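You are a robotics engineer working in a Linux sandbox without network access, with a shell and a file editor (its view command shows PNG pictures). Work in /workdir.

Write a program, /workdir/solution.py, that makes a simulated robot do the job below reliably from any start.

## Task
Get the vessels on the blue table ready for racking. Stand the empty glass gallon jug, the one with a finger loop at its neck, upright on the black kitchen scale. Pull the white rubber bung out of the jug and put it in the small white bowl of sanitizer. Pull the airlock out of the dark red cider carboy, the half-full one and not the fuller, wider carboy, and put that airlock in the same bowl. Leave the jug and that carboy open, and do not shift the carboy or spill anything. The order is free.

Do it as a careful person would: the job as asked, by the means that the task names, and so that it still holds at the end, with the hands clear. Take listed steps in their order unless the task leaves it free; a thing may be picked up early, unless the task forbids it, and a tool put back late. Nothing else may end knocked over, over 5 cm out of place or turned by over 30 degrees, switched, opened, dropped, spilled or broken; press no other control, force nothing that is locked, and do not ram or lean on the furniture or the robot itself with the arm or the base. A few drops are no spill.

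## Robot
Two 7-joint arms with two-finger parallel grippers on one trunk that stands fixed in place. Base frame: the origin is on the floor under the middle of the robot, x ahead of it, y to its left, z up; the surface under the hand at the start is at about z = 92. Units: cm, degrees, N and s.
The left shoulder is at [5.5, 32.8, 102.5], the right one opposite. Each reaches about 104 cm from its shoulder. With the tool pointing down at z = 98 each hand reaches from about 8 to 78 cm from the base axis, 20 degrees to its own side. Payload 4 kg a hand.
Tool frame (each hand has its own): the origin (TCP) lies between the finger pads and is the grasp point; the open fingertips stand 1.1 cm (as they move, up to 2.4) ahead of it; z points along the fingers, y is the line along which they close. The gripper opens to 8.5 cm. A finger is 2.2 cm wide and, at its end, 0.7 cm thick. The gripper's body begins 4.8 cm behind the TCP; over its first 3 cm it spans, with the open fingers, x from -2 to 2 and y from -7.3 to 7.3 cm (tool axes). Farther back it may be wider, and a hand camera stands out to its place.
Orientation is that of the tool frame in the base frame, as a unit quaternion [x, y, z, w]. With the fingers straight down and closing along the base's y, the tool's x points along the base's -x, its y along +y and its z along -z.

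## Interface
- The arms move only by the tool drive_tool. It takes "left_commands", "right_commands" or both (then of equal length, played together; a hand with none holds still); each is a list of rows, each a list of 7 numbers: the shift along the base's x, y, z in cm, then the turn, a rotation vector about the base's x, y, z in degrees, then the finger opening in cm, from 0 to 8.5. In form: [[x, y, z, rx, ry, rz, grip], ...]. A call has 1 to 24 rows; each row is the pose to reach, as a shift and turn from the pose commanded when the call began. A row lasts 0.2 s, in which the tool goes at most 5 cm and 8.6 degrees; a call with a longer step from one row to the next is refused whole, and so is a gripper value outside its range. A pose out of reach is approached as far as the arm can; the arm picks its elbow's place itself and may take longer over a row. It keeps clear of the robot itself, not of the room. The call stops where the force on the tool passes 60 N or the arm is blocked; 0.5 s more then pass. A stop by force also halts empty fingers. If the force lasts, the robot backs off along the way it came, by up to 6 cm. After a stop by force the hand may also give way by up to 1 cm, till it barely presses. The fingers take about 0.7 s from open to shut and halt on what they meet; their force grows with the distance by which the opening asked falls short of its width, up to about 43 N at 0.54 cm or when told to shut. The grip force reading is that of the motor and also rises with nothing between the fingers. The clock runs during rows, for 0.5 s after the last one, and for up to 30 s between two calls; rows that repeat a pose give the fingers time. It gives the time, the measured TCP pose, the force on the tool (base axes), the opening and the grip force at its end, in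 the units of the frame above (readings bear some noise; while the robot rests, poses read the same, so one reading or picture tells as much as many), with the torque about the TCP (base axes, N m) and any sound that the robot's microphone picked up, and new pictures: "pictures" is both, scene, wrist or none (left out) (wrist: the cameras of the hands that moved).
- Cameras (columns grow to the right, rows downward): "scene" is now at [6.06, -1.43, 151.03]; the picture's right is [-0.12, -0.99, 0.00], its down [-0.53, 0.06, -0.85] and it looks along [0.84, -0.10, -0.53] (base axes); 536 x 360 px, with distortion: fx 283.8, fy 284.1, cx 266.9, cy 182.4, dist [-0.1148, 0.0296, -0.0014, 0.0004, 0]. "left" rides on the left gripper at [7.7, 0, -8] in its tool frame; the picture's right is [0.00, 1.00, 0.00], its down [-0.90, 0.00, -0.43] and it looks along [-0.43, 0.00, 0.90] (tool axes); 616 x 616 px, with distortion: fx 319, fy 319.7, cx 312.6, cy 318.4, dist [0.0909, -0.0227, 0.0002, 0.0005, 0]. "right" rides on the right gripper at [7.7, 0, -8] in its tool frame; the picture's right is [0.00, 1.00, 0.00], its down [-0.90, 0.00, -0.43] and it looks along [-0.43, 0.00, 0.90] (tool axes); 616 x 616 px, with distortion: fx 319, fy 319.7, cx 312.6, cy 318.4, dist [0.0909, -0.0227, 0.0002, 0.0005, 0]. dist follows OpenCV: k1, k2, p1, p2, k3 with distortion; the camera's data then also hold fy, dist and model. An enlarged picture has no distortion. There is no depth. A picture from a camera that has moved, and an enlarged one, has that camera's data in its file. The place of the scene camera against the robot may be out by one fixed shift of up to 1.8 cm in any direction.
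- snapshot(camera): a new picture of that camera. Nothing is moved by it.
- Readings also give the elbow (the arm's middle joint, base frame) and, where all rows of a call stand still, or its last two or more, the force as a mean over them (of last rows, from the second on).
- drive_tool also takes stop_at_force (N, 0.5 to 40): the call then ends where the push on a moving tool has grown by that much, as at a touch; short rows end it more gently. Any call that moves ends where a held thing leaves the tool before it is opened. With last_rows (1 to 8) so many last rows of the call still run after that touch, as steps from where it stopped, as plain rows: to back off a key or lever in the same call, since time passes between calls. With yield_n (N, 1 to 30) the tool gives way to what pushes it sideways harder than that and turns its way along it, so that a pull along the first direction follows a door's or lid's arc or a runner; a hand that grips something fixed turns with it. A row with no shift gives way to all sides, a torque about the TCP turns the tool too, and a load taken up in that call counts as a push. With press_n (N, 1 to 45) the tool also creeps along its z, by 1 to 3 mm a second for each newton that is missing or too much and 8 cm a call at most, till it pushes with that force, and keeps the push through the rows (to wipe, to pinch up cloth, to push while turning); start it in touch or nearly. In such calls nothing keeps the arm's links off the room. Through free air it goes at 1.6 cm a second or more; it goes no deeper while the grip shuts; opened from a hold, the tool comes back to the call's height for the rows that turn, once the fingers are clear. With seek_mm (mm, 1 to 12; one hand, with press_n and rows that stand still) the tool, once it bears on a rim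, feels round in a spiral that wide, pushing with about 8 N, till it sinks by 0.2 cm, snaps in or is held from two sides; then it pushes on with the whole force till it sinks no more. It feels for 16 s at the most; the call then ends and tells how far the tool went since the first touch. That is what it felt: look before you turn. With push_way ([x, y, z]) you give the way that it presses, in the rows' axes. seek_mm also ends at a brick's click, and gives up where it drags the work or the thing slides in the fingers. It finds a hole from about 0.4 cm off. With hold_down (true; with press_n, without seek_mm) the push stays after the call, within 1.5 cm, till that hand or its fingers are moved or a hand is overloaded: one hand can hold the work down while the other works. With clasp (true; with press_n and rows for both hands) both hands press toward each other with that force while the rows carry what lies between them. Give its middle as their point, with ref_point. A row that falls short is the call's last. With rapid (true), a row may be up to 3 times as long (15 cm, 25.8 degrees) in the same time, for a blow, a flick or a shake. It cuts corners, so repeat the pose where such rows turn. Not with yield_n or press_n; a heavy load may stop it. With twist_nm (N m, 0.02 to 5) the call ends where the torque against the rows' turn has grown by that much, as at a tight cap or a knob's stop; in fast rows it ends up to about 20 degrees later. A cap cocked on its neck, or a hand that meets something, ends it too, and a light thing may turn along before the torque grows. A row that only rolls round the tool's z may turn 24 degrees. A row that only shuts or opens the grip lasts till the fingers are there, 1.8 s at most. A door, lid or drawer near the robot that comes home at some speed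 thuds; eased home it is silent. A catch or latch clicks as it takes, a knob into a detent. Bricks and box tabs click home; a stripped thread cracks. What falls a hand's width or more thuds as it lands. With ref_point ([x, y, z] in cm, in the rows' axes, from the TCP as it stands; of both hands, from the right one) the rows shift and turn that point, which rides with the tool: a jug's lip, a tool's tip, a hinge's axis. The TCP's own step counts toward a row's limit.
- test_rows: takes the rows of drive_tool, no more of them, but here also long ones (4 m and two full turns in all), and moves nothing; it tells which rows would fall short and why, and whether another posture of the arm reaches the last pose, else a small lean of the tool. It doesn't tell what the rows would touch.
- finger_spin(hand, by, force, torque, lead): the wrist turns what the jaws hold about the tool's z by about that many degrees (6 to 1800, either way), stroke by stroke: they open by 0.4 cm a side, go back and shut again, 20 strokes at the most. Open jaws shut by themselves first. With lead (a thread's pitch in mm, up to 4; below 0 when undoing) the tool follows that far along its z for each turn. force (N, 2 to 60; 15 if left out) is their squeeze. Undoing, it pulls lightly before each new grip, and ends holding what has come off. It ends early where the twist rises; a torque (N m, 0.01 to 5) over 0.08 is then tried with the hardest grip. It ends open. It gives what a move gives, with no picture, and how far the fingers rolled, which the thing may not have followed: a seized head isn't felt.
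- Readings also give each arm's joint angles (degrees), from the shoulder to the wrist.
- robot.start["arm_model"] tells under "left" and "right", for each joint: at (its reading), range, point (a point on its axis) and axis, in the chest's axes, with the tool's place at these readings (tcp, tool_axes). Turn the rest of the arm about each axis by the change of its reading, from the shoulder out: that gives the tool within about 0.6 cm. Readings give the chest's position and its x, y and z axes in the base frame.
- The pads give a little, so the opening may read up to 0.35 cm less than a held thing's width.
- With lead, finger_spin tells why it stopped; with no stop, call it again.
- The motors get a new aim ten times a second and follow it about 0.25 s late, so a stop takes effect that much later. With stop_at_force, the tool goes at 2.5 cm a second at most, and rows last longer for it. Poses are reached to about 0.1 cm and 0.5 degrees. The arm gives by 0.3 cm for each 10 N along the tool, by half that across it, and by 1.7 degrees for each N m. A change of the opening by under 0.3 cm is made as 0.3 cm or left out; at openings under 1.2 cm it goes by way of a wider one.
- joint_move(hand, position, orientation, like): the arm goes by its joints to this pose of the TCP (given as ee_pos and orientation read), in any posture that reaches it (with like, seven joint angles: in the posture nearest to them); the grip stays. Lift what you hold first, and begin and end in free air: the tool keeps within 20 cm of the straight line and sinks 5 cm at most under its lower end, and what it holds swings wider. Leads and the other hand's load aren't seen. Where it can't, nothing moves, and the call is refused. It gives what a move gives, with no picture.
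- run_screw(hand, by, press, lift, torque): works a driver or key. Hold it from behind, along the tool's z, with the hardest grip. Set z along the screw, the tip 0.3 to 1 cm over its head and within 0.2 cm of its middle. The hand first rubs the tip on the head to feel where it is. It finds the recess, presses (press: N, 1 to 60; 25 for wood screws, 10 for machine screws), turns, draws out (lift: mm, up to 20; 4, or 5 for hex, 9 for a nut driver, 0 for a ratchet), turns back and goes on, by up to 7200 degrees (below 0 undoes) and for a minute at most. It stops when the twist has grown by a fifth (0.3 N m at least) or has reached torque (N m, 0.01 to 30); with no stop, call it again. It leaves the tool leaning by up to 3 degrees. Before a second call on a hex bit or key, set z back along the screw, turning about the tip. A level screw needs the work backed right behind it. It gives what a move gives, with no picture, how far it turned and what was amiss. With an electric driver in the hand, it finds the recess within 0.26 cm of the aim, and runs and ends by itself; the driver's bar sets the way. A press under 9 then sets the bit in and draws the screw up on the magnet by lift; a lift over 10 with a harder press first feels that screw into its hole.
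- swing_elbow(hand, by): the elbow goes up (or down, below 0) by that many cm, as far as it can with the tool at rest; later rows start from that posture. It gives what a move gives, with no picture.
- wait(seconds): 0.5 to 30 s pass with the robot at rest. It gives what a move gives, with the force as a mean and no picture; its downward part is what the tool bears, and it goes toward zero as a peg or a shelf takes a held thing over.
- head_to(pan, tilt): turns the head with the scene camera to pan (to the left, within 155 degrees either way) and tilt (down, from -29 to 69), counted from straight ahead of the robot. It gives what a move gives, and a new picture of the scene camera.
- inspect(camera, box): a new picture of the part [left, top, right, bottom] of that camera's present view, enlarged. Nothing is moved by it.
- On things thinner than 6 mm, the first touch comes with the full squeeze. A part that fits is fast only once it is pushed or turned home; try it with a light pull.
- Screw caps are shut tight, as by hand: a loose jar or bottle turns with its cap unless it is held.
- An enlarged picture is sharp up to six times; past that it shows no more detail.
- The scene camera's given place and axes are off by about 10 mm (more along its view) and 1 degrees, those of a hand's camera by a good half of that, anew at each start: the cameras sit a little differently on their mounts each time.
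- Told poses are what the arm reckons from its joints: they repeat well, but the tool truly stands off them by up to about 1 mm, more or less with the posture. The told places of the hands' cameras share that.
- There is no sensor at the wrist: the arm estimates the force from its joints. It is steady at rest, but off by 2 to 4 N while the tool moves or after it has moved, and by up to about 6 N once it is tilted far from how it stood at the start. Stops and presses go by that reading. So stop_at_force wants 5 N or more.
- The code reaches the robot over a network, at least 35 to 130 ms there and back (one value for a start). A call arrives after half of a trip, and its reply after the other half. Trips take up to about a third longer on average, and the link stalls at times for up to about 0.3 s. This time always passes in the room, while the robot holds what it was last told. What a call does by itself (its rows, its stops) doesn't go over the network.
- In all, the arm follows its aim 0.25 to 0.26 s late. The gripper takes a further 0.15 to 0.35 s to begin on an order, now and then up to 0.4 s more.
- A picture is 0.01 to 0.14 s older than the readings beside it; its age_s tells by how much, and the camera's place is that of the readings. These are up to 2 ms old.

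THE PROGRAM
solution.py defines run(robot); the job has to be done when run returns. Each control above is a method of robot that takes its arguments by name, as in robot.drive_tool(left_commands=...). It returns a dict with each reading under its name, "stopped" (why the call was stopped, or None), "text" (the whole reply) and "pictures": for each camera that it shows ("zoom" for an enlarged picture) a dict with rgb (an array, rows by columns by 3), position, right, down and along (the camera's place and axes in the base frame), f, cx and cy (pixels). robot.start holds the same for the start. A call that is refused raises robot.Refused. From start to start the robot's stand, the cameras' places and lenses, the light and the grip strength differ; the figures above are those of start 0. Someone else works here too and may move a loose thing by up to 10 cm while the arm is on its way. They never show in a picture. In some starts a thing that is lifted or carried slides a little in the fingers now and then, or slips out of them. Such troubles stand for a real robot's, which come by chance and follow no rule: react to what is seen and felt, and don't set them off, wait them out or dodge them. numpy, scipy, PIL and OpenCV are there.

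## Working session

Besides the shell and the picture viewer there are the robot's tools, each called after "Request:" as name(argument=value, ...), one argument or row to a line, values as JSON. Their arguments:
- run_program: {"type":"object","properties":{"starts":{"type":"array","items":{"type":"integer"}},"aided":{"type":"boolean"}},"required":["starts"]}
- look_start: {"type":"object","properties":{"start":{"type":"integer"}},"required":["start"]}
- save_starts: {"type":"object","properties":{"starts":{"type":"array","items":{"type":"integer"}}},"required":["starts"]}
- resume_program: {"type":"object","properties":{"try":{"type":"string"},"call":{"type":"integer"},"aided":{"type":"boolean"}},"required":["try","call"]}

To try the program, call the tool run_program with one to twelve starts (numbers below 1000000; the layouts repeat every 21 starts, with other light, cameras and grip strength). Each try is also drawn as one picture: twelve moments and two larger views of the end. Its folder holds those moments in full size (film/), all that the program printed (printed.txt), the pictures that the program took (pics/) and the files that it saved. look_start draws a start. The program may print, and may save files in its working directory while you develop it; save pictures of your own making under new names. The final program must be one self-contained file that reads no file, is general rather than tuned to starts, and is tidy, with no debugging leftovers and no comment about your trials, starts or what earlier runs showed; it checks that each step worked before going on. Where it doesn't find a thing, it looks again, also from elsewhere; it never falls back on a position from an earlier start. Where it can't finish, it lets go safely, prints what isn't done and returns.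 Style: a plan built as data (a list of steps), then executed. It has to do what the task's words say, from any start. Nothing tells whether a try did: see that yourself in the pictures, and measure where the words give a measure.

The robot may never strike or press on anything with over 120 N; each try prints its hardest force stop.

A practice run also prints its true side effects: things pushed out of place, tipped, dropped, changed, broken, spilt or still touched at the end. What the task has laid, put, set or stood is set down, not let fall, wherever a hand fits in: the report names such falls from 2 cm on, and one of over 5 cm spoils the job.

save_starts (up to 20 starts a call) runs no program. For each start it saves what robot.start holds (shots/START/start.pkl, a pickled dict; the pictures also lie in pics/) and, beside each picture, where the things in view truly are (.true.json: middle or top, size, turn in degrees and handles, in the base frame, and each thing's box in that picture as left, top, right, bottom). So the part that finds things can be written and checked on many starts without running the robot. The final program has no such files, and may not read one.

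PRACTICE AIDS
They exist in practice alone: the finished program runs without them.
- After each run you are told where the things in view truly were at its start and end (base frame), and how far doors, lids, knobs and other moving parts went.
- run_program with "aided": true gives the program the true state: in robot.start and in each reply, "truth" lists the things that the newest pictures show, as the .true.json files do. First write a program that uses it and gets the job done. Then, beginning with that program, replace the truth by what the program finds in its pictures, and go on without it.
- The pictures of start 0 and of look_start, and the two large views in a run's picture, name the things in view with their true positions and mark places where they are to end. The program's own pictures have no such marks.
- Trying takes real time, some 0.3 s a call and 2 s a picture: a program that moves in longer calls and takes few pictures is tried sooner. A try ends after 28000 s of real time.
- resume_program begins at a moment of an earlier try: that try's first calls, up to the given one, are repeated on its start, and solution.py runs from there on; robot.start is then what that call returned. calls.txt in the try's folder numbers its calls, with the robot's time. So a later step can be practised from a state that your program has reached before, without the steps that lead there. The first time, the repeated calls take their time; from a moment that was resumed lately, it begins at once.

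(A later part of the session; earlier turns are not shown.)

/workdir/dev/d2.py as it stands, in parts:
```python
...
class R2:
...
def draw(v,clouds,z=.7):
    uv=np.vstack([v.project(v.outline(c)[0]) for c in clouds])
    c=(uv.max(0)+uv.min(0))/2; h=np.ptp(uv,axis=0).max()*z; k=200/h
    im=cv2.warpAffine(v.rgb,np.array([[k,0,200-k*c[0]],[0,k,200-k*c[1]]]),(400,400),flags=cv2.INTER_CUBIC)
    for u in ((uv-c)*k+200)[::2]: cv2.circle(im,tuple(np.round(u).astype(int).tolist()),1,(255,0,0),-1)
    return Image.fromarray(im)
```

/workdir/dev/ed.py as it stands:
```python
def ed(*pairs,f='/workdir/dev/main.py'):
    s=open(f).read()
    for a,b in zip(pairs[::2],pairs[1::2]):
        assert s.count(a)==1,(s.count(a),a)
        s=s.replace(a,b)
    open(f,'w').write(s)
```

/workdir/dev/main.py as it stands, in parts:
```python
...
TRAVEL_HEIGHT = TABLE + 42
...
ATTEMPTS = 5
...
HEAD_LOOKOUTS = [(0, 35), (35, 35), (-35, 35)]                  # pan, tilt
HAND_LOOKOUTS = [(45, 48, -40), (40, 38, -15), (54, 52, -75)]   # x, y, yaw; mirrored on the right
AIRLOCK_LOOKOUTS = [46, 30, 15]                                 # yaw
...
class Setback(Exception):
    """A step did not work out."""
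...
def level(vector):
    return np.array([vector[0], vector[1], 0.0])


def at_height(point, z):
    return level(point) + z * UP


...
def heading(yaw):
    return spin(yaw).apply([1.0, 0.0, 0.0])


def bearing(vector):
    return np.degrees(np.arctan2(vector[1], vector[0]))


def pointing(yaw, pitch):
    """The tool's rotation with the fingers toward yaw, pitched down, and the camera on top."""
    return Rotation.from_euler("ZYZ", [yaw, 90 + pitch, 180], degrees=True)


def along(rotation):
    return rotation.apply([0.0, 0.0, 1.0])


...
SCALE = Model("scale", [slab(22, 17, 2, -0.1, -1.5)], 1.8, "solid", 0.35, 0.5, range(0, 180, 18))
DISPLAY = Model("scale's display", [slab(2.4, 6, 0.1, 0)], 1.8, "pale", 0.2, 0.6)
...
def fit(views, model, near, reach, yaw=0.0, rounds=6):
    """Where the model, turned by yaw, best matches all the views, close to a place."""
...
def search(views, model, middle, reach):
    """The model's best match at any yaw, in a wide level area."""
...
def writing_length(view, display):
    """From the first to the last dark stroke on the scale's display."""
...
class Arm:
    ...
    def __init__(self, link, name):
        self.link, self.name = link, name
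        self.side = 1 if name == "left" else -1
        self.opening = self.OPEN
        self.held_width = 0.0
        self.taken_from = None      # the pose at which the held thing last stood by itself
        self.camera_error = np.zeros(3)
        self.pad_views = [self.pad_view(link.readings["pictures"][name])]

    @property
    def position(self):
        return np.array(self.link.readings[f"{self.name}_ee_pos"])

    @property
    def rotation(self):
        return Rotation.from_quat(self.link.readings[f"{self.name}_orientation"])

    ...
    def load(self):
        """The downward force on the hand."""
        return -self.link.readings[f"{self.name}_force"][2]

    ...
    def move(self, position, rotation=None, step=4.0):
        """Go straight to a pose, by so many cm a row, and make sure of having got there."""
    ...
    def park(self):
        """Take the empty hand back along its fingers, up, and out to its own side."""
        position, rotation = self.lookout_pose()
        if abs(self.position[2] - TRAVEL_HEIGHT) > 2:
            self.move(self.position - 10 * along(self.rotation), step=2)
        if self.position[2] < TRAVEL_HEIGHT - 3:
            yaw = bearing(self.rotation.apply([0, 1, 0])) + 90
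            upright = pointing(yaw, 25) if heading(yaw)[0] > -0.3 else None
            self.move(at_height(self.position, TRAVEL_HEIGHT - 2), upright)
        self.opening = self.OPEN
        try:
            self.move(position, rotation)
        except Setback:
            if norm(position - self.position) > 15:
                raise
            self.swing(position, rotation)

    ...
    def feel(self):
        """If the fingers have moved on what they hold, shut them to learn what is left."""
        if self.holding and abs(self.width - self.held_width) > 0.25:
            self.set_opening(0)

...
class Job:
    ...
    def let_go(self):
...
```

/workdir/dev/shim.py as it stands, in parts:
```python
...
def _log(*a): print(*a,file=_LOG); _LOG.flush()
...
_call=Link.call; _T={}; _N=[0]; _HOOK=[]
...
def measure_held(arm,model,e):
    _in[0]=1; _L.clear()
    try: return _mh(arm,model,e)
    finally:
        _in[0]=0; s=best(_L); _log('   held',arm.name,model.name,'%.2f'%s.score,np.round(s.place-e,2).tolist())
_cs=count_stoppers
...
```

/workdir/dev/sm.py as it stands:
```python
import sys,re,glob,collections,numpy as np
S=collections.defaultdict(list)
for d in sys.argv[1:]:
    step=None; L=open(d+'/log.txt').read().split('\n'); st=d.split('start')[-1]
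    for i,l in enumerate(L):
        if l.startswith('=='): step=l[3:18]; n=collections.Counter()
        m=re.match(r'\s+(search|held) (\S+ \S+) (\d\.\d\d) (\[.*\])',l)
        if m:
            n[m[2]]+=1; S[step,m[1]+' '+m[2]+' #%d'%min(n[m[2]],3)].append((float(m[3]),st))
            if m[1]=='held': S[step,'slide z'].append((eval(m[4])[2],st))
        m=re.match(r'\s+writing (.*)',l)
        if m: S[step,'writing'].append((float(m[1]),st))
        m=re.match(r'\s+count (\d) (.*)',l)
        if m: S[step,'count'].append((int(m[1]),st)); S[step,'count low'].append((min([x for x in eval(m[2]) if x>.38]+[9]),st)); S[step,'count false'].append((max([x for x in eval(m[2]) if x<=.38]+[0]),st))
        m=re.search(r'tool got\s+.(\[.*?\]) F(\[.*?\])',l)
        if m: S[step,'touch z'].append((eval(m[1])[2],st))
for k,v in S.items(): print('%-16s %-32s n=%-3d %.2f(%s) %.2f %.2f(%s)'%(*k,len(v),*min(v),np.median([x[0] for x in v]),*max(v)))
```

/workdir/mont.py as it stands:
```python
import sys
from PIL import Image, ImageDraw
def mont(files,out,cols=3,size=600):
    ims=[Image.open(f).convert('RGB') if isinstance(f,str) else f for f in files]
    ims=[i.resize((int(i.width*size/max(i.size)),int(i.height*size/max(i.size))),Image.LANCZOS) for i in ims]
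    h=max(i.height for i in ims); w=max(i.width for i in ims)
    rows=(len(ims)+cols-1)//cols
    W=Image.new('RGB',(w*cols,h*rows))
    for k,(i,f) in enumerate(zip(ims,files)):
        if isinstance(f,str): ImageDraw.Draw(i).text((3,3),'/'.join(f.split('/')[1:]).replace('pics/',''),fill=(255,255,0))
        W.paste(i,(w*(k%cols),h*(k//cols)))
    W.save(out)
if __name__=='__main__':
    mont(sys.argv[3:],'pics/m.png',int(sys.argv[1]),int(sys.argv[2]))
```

View /workdir/pics/m.png

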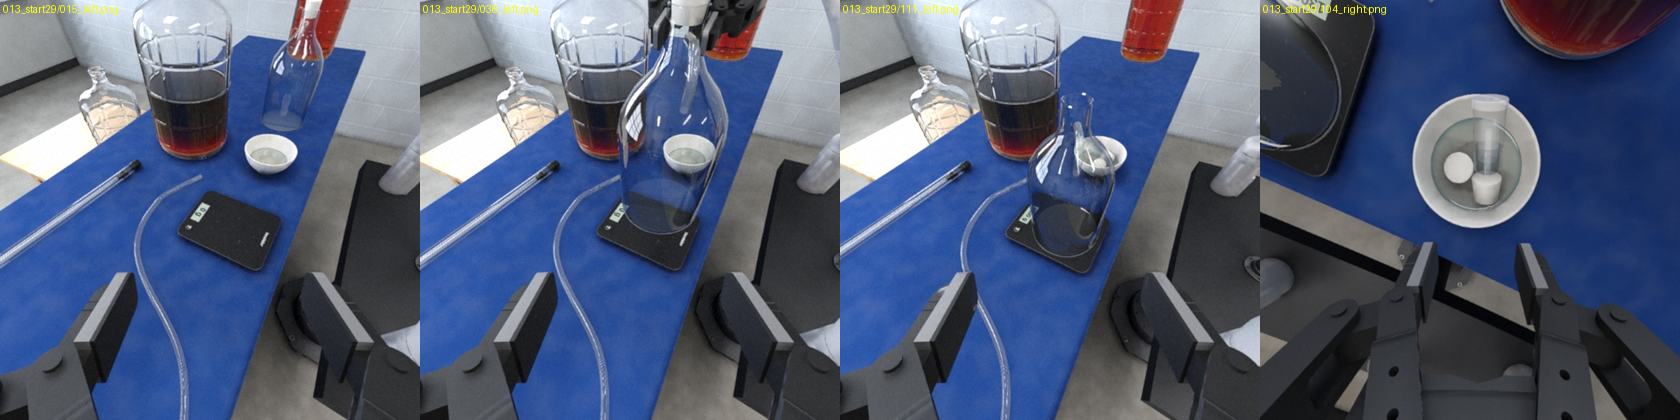

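```bash
cd /workdir && cat dev/main.py dev/shim.py | cmp - solution.py && ls runs | tail -4
cd dev && cat > u5.py <<'EOF'
from d2 import *
ims=[]
for d in sorted(glob.glob('/workdir/runs/013*'))[2:]:
    r=R2(d)
    for k in('stand','see that'):
        v=r.v(k,0); s=search([v],SCALE,np.array([47,24,93.8]),(8,8)); D=fit([v],DISPLAY,s.place+[8.7,0,0],(1,1,0)); print(k,round(D.score,2),writing_length(v,D),s.place)
        ims.append(draw(v,[DISPLAY.parts[0]+D.place],1.2))
r=R2('/workdir/runs/013_start29'); ims+=[Image.fromarray(r.v(k,i).rgb[200:520,150:470]) for k,i in(('pull the bung',1),('put the bung',0),('put the bung',1))]
mont(ims,'/workdir/pics/m.png',4,300)
EOF
python3 u5.py
```

```text
013_start12
013_start26
013_start29
013_start30
stand 1.0 2.9000000000000004 [ 49.06  27.19  93.80]
see that 0.96 4.9 [ 49.06  27.14  93.80]
stand 1.0 3.0000000000000004 [ 44.81  22.26  93.80]
see that 0.94 5.0 [ 44.86  22.17  93.80]
```

View /workdir/pics/m.png

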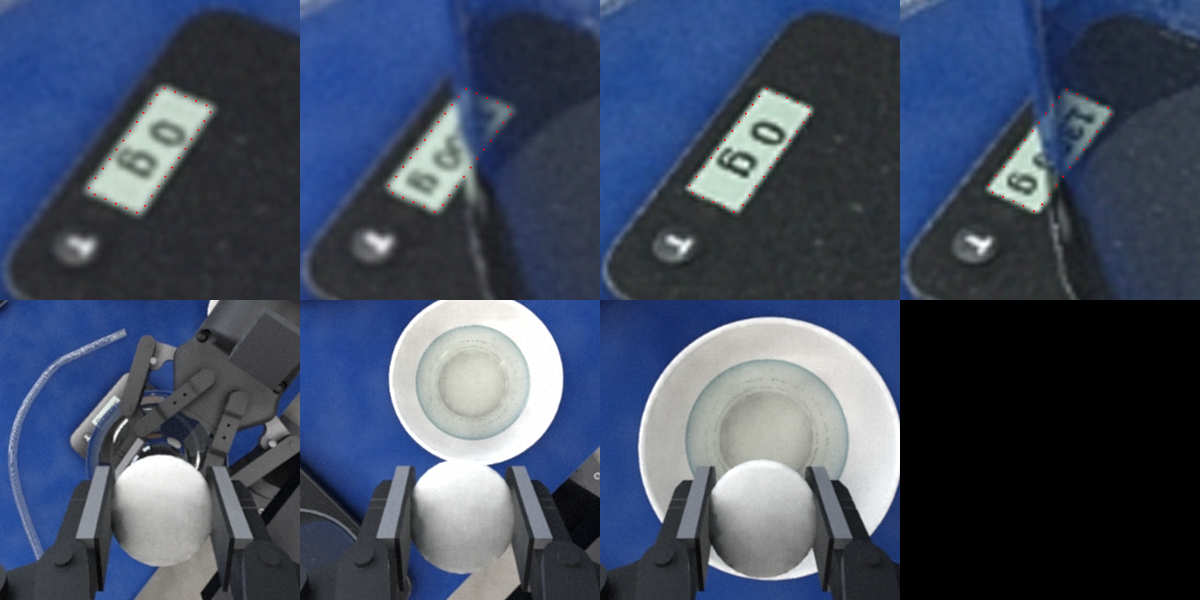

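```bash
cd /workdir/dev && python3 - <<'EOF'
from ed import ed
ed('LOADED_WRITING = 3.3 ','LOADED_WRITING = 4.3 ','3.8, "pale", 0.25, 0.38)','3.8, "pale", 0.25, 0.42)')
EOF
cat > inj.py <<'EOF'

# ======== injection (dev)
def _raw(link,h,d=(0,0,0),g=0,n=None,rv=(0,0,0)):
    d=np.array(d,float); rv=np.array(rv,float); n=n or max(1,ceil(norm(d)/3),ceil(norm(rv)/8))
    return _call(link,'drive_tool',**{h+'_commands':[[*map(float,d*(i+1)/n),*map(float,rv*(i+1)/n),g] for i in range(n)]})
def _drop(h,d=(0,0,0),rv=(0,0,0)):
    def f(link):
        if norm(d): _raw(link,h,d,rv=rv)
        _raw(link,h,g=6); _raw(link,h,g=0); _log('   !! dropped'); _JOB[0].arms[h].feel(); raise Setback('INJECTED drop')
    return f
def _belief(model,d):
    def f(link):
        j=_JOB[0]; s=j.seen[globals()[model]]; j.seen[globals()[model]]=s._replace(place=s.place+[*d,0]); _log('   !! belief')
    return f
def _fail(link):
    global ATTEMPTS
    class X(Exception): pass
    _log('   !! give up'); _JOB[0].let_go(); raise SystemExit
_run=run
def run(robot):
    st=_F[round(robot.start['pictures']['scene']['f'],1),round(robot.start['pictures']['left']['f'],1)]
    for step,k,act in _SC.get(st,[]):
        def mk(step,k,act):
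            n=[0]
            def hook(link,control,a):
                if control=='drive_tool' and _STEP[0].startswith(step):
                    n[0]+=1
                    if (k(_JOB[0]) if callable(k) else n[0]==k): _HOOK.remove(hook); act(link)
            return hook
        _HOOK.append(mk(step,k,act))
    try: _run(robot)
    except SystemExit: print('gave up on purpose')
EOF
cat > mk.py <<'EOF'
import pickle,sys
F={}
for i in range(20):
    p=pickle.load(open(f'/workdir/shots/{i}/start.pkl','rb'))['pictures']; F[round(p['scene']['f'],1),round(p['left']['f'],1)]=i
R=lambda f:open('/workdir/dev/'+f).read()
open('/workdir/solution.py','w').write(R('main.py')+R('shim.py')+R('inj.py')+f'_F={F}\n'+sys.stdin.read())
EOF
python3 mk.py <<'EOF'
_SC={0:[('lift the jug',1,_drop('right',(0,0,4))),('put the bung',1,_drop('left',(0,18,-30)))],
1:[('stand the jug',3,_drop('right')),('put the air',1,_drop('right',(-22,-18,-36)))],
2:[('put the bung',2,_drop('left'))],
3:[('put the air',2,_drop('right'))],
4:[('put the bung',4,_drop('left')),('put the air',4,_drop('right'))],
5:[('pull the bung',lambda j:j.left.holding and j.left.position[2]>128.2,_drop('left')),('pull the air',lambda j:j.right.holding and j.right.position[2]>141.5,_drop('right'))]}
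EOF
```

```text
(no output)
```

Request:
run_program(
  starts=[0,1,2,3,4,5],
  aided=true,
)

```text
start 0: the program ran to its end; ended at 149 s after 98 calls; force stops 0; side effects: none; picture: runs/014_start0/film.png
truly, at the start (base frame, cm): gallon jug with bung middle [48.0, -32.0, 107.2], turned 90.0 degrees; kitchen scale pan top [42.2, 22.0, 93.8], turned 90.0 degrees; red cider carboy middle [71.7, -5.9, 113.4], turned 94.0 degrees; airlock middle [71.7, -5.9, 139.6], turned 94.0 degrees; weighing bowl middle [44.0, -5.0, 95.4], turned 90.0 degrees; rubber bung middle [48.0, -32.0, 122.9], turned 90.0 degrees; kitchen scale middle [44.0, 22.0, 92.9], turned 90.0 degrees; kitchen scale tare button middle [52.6, 27.5, 93.9], slid to -0.0 (shut 0.0, open 0.2); clear hose middle [51.6, 59.1, 92.6]; hose end middle [61.7, 12.7, 92.6], turned 155.0 degrees
truly, at the end (base frame, cm): gallon jug with bung middle [41.9, 22.5, 109.0], turned 120.0 degrees; kitchen scale pan top [42.2, 22.0, 93.8], turned 90.0 degrees; red cider carboy middle [71.7, -5.9, 113.4], turned 94.0 degrees; airlock middle [71.7, -5.9, 139.6], turned 94.0 degrees; weighing bowl middle [44.0, -5.0, 95.4], turned 90.0 degrees; rubber bung middle [42.3, 40.4, 93.7], turned 121.0 degrees; clear hose middle [51.6, 59.1, 92.6]; kitchen scale tare button middle [52.6, 27.5, 93.9], slid to -0.0 (shut 0.0, open 0.2); kitchen scale middle [44.0, 22.0, 92.9], turned 90.0 degrees
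truly, parts that move: kitchen scale tare button slides from 0 (shut) to 2 (open) mm: -0 at the start, -0 to -0 on the way, -0 at the end; siphon plunger slides from 0 (shut) to 400 (open) mm: -0 at the start, -0 to -0 on the way, -0 at the end
Could not yet lift the jug: INJECTED drop.
Could not yet put the bung in the bowl: INJECTED drop.
Could not yet put the bung in the bowl: the left hand does not reach [ 39.  45. 132.].
Could not yet put the bung in the bowl: the left hand does not reach [ 34.  50. 130.].
Could not yet put the bung in the bowl: the left hand does not reach [ 33.  50. 131.].
Could not yet put the bung in the bowl: the left hand does not reach [ 32.  50. 132.].
Could not clear the left hand: the left hand does not reach [ 31.  51. 134.].
Not done: put the bung in the bowl; take the hand away from the bung; pull the airlock out of the carboy; put the airlock in the bowl; take the hand away from the airlock; see that the scale still bears the jug

start 1: the program ran to its end; ended at 325 s after 186 calls; force stops 0; side effects: airlock cider was dropped, not set down; airlock was let fall 13 cm into its place; picture: runs/014_start1/film.png
truly, at the start (base frame, cm): gallon jug with bung middle [53.0, -32.0, 107.2], turned 90.0 degrees; kitchen scale pan top [47.2, 22.0, 93.8], turned 90.0 degrees; red cider carboy middle [76.7, -5.9, 113.4], turned 94.0 degrees; airlock middle [76.7, -5.9, 139.6], turned 94.0 degrees; weighing bowl middle [49.0, -5.0, 95.4], turned 90.0 degrees; rubber bung middle [53.0, -32.0, 122.9], turned 90.0 degrees; kitchen scale middle [49.0, 22.0, 92.9], turned 90.0 degrees; kitchen scale tare button middle [57.6, 27.5, 93.9], slid to -0.0 (shut 0.0, open 0.2); clear hose middle [56.6, 59.1, 92.6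]; hose end middle [66.7, 12.7, 92.6], turned 155.0 degrees
truly, at the end (base frame, cm): gallon jug with bung middle [47.0, 22.1, 109.0], turned 118.0 degrees; kitchen scale pan top [47.2, 22.0, 93.8], turned 90.0 degrees; red cider carboy middle [76.7, -5.9, 113.4], turned 94.0 degrees; airlock middle [54.6, -23.8, 98.1], turned 96.0 degrees; weighing bowl middle [49.0, -5.0, 95.4], turned 90.0 degrees; clear hose middle [56.6, 59.1, 92.6]
truly, parts that move: kitchen scale tare button slides from 0 (shut) to 2 (open) mm: -0 at the start, -0 to -0 on the way, -0 at the end; siphon plunger slides from 0 (shut) to 400 (open) mm: -0 at the start, -0 to -0 on the way, -0 at the end
Could not yet stand the jug on the scale: INJECTED drop.
Could not yet put the airlock in the bowl: INJECTED drop.
Could not yet put the airlock in the bowl: the left hand does not reach [ 88.  63. 106.].
Could not yet put the airlock in the bowl: the left hand does not reach [ 88.  63. 106.].
Could not yet put the airlock in the bowl: the left hand does not reach [ 88.  64. 106.].
Could not yet put the airlock in the bowl: the left hand does not reach [ 88.  63. 106.].
Not done: put the airlock in the bowl; take the hand away from the airlock; see that the scale still bears the jug

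start 2: the program ran to its end; ended at 256 s after 192 calls; force stops 0; side effects: none; picture: runs/014_start2/film.png
truly, at the start (base frame, cm): gallon jug with bung middle [53.0, -27.0, 107.2], turned 90.0 degrees; kitchen scale pan top [47.2, 27.0, 93.8], turned 90.0 degrees; red cider carboy middle [76.7, -0.9, 113.4], turned 94.0 degrees; airlock middle [76.7, -0.9, 139.6], turned 94.0 degrees; weighing bowl middle [49.0, 0.0, 95.4], turned 90.0 degrees; rubber bung middle [53.0, -27.0, 122.9], turned 90.0 degrees; kitchen scale middle [49.0, 27.0, 92.9], turned 90.0 degrees; kitchen scale tare button middle [57.6, 32.5, 93.9], slid to -0.0 (shut 0.0, open 0.2); hose end middle [66.7, 17.7, 92.6], turned 155.0 degrees; clear hose middle [56.6, 64.1, 92.6]
truly, at the end (base frame, cm): gallon jug with bung middle [46.8, 26.8, 109.0], turned 116.0 degrees; kitchen scale pan top [47.2, 27.0, 93.8], turned 90.0 degrees; red cider carboy middle [76.7, -0.9, 113.4], turned 94.0 degrees; airlock middle [76.7, -0.9, 139.6], turned 94.0 degrees; weighing bowl middle [49.0, 0.0, 95.4], turned 90.0 degrees; kitchen scale tare button middle [57.6, 32.5, 93.9], slid to -0.0 (shut 0.0, open 0.2)
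truly, parts that move: kitchen scale tare button slides from 0 (shut) to 2 (open) mm: -0 at the start, -0 to -0 on the way, -0 at the end
Could not yet put the bung in the bowl: INJECTED drop.
Could not yet put the bung in the bowl: the right hand does not reach [ 46. -50. 134.].
Could not yet put the bung in the bowl: the right hand does not reach [ 46. -50. 134.].
Could not yet put the bung in the bowl: the right hand does not reach [ 46. -50. 134.].
Could not yet put the bung in the bowl: the right hand does not reach [ 46. -50. 134.].
Not done: put the bung in the bowl; take the hand away from the bung; pull the airlock out of the carboy; put the airlock in the bowl; take the hand away from the airlock; see that the scale still bears the jug

start 3: the program ran to its end; ended at 232 s after 137 calls; force stops 0; side effects: airlock cider was dropped, not set down; airlock was let fall 54 cm into its place; picture: runs/014_start3/film.png
truly, at the start (base frame, cm): gallon jug with bung middle [48.0, -32.0, 107.2], turned 90.0 degrees; kitchen scale pan top [42.2, 22.0, 93.8], turned 90.0 degrees; red cider carboy middle [71.7, -5.9, 113.4], turned 94.0 degrees; airlock middle [71.7, -5.9, 139.6], turned 94.0 degrees; weighing bowl middle [44.0, -5.0, 95.4], turned 90.0 degrees; rubber bung middle [48.0, -32.0, 122.9], turned 90.0 degrees; kitchen scale middle [44.0, 22.0, 92.9], turned 90.0 degrees; kitchen scale tare button middle [52.6, 27.5, 93.9], slid to -0.0 (shut 0.0, open 0.2); clear hose middle [51.6, 59.1, 92.6]
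truly, at the end (base frame, cm): gallon jug with bung middle [42.8, 21.5, 109.0], turned 119.0 degrees; kitchen scale pan top [42.2, 22.0, 93.8], turned 90.0 degrees; red cider carboy middle [71.7, -5.9, 113.4], turned 94.0 degrees; airlock middle [59.8, 2.0, 94.0], turned 155.0 degrees; weighing bowl middle [44.0, -5.0, 95.4], turned 90.0 degrees; clear hose middle [51.6, 59.1, 92.6]
truly, parts that move: kitchen scale tare button slides from 0 (shut) to 2 (open) mm: -0 at the start, -0 to -0 on the way, -0 at the end
Could not yet put the airlock in the bowl: INJECTED drop.
Could not yet put the airlock in the bowl: there is no room to get at the fallen airlock.
Could not yet put the airlock in the bowl: there is no room to get at the fallen airlock.
Could not yet put the airlock in the bowl: there is no room to get at the fallen airlock.
Could not yet put the airlock in the bowl: there is no room to get at the fallen airlock.
Not done: put the airlock in the bowl; take the hand away from the airlock; see that the scale still bears the jug

start 4: the program ran to its end; ended at 165 s after 105 calls; force stops 0; side effects: jug bung/cap tipped; airlock cider was dropped, not set down; airlock was let fall 7 cm into its place; picture: runs/014_start4/film.png
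truly, at the start (base frame, cm): gallon jug with bung middle [53.0, -32.0, 107.2], turned 90.0 degrees; kitchen scale pan top [47.2, 22.0, 93.8], turned 90.0 degrees; red cider carboy middle [76.7, -5.9, 113.4], turned 94.0 degrees; airlock middle [76.7, -5.9, 139.6], turned 94.0 degrees; weighing bowl middle [49.0, -5.0, 95.4], turned 90.0 degrees; rubber bung middle [53.0, -32.0, 122.9], turned 90.0 degrees; kitchen scale middle [49.0, 22.0, 92.9], turned 90.0 degrees; kitchen scale tare button middle [57.6, 27.5, 93.9], slid to -0.0 (shut 0.0, open 0.2); clear hose middle [56.6, 59.1, 92.6]
truly, at the end (base frame, cm): gallon jug with bung middle [47.4, 22.1, 109.0], turned 118.0 degrees; kitchen scale pan top [47.2, 22.0, 93.8], turned 90.0 degrees; red cider carboy middle [76.7, -5.9, 113.4], turned 94.0 degrees; airlock middle [49.2, -4.2, 97.7], turned 53.0 degrees; weighing bowl middle [49.0, -5.0, 95.4], turned 90.0 degrees; clear hose middle [56.6, 59.1, 92.6]
truly, parts that move: kitchen scale tare button slides from 0 (shut) to 2 (open) mm: -0 at the start, -0 to -0 on the way, -0 at the end
Could not yet put the bung in the bowl: INJECTED drop.
Could not yet put the airlock in the bowl: INJECTED drop.
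Done: the jug stands on the scale; the bung and the airlock are in the bowl.

start 5: the program ran to its end; ended at 160 s after 101 calls; force stops 0; side effects: none; picture: runs/014_start5/film.png
truly, at the start (base frame, cm): gallon jug with bung middle [53.0, -27.0, 107.2], turned 90.0 degrees; kitchen scale pan top [47.2, 27.0, 93.8], turned 90.0 degrees; red cider carboy middle [76.7, -0.9, 113.4], turned 94.0 degrees; airlock middle [76.7, -0.9, 139.6], turned 94.0 degrees; weighing bowl middle [49.0, 0.0, 95.4], turned 90.0 degrees; rubber bung middle [53.0, -27.0, 122.9], turned 90.0 degrees; kitchen scale middle [49.0, 27.0, 92.9], turned 90.0 degrees; kitchen scale tare button middle [57.6, 32.5, 93.9], slid to -0.0 (shut 0.0, open 0.2); hose end middle [66.7, 17.7, 92.6], turned 155.0 degrees; clear hose middle [56.6, 64.1, 92.6]
truly, at the end (base frame, cm): gallon jug with bung middle [47.5, 26.4, 109.0], turned 120.0 degrees; kitchen scale pan top [47.2, 27.0, 93.8], turned 90.0 degrees; red cider carboy middle [76.7, -0.9, 113.4], turned 94.0 degrees; airlock middle [50.7, -0.9, 97.8], turned 98.0 degrees; weighing bowl middle [49.0, 0.0, 95.4], turned 90.0 degrees; kitchen scale tare button middle [57.6, 32.5, 93.9], slid to -0.0 (shut 0.0, open 0.2)
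truly, parts that move: kitchen scale tare button slides from 0 (shut) to 2 (open) mm: -0 at the start, -0 to -0 on the way, -0 at the end
Could not yet pull the bung out of the jug: INJECTED drop.
Could not yet pull the airlock out of the carboy: INJECTED drop.
Done: the jug stands on the scale; the bung and the airlock are in the bowl.
```

```bash
cd /workdir && f(){ grep -v -e snaps -e '      T' | sed -E 's/ F\[[^]]*\]//g; s/drive +//'| cut -c1-110; }; sed -n '/== put the bung/,$p' runs/014_start0/log.txt | f | head -8; grep -h 'search fallen' runs/014_start1/log.txt | head -7; grep -h 'search fallen' runs/014_start2/log.txt | head -4; grep -h 'search fallen' runs/014_start3/log.txt | head -1; grep 'T bung' runs/014_start2/log.txt | tail -2; grep -m2 ' r\[4[56]\.[0-9]*,-49' runs/014_start2/log.txt | f; sed -n '/== find the scale/,/== take the hand away from the b/p' runs/013_start30/log.txt | grep ' l\[' | sed -E 's/ r\[.*//' | f | awk 'NR<=3||NR>8'; python3 mont.py 3 520 $(for s in 1 2 3; do echo runs/014_start$s/film/$(ls runs/014_start$s/film | tail -1); done)
```

```text
== put the bung in the bowl
   !! dropped
#66 t=120.4 l[42.01,40.77,105.06] w0.0 q[-159,-16,-104,107,-45,82,117]
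#67 t=122.5 wait   
#68 t=124.3 l[38.78,44.63,113.7] w0.0 q[-162,-10,-102,94,-38,96,111]
#69 t=125.6 l[38.75,44.46,122.45] w0.0 q[-175,-15,-96,87,-55,117,117]
#70 t=126.4 l[38.75,44.31,122.72] w0.0 q[-176,-14,-96,87,-56,118,117]
#71 t=127.2 l[38.73,44.21,123.13] w0.0 q[-175,-14,-96,87,-56,118,117]
   search fallen_airlock 2 0.73 [87.94, 63.41, 93.9] 84
   search fallen_airlock 2 0.73 [87.91, 63.41, 93.9] 84
   search fallen_airlock 2 0.73 [88.03, 63.59, 93.9] 84
   search fallen_airlock 2 0.73 [87.94, 63.44, 93.9] 84
   search fallen_bung 2 0.68 [91.09, 78.62, 93.8] 0
   search fallen_bung 2 0.43 [50.44, 8.78, 93.8] 0
   search fallen_bung 2 0.47 [87.66, 41.09, 93.8] 0
   search fallen_bung 2 0.44 [50.53, 8.75, 93.8] 0
   search fallen_airlock 2 0.88 [60.06, 2.91, 93.9] 63
      T bung [48.9, 11.4, 132.7] 116.0 0 [131.0, 134.4]
      T bung [50.4, 9.4, 93.7] 70.0 0 [92.0, 95.3]
#83 t=131.6 r[46.09,-49.64,133.98] w8.48 q[-69,42,-73,31,-15,117,68]
#84 t=132.7 r[46.06,-49.67,134.03] w8.48 q[-68,46,-89,29,-2,118,62]
#12 t=33.8 l[33.24,46.45,127.79] w8.53 q[-116,36,-90,79,-27,99,85]
#35 t=59.4 l[40.48,25.01,133.03] w8.53 q[-133,4,-127,63,-21,101,49]
#37 t=61.1 l[43.02,22.51,126.89] w6.43 q[-134,4,-133,76,-20,88,49]
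#43 t=69.9 l[42.95,22.47,135.08] w3.91 q[-137,-4,-124,54,-31,106,50]
#50 t=82.8 l[44.13,6.3,135.07] w3.91 q[-123,-11,-130,46,-28,100,29]
#51 t=84.6 l[40.03,-0.59,114.82] w3.91 q[-101,-8,-136,86,-10,65,12]
#53 t=86.0 l[43.42,-3.17,105.72] w3.91 q[-107,-17,-137,94,-20,52,21]
#55 t=87.3 l[43.44,-3.23,100.42] w3.91 q[-108,-20,-138,100,-26,43,26]
#56 t=90.8 es on the row's line, as far along as the tool got  l[43.36,-3.25,96.93] w3.91 q[-111,-22,-142,104,
#57 t=92.5 l[43.35,-3.29,96.97] w5.0 q[-111,-22,-142,104,-29,38,29]
#58 t=94.2 l[43.36,-3.25,106.01] w5.0 q[-107,-17,-137,93,-20,52,21]
#59 t=95.5 l[39.28,0.21,114.77] w5.0 q[-96,-6,-131,88,-10,64,11]
```

View /workdir/pics/m.png

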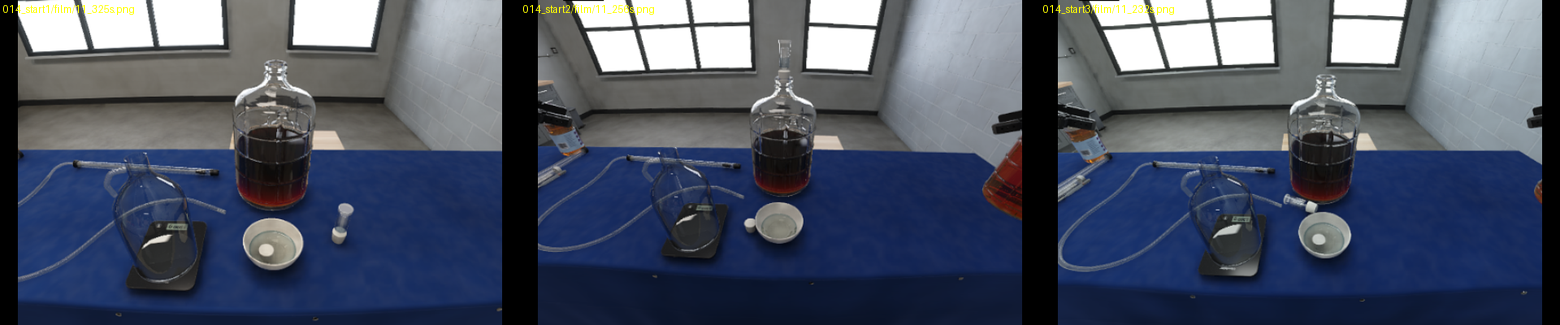

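```bash
cd /workdir/dev && python3 - <<'EOF'
from ed import ed
ed('(54, 52, -75)]','(42, 48, -65)]',
'''        if self.position[2] < TRAVEL_HEIGHT - 3:
            yaw = bearing(self.rotation.apply([0, 1, 0])) + 90
            upright = pointing(yaw, 25) if heading(yaw)[0] > -0.3 else None
            self.move(at_height(self.position, TRAVEL_HEIGHT - 2), upright)
        self.opening = self.OPEN
        try:
            self.move(position, rotation)
        except Setback:
            if norm(position - self.position) > 15:
                raise
''','''        self.opening = self.OPEN
        try:
            if self.position[2] < TRAVEL_HEIGHT - 3:
                self.move(at_height(self.position, TRAVEL_HEIGHT - 1),
                          pointing(bearing(along(self.rotation)), 25))
            self.move(position, rotation)
        except Setback:
            if norm(level(position - self.position)) > 15:
                raise
''')
ed("_log('   held',arm.name,model.name,","_log('   held',arm.name,model.name.replace(' ','_'),",f='shim.py')
EOF
cd .. && cat dev/main.py dev/shim.py > solution.py
```

```text
(no output)
```

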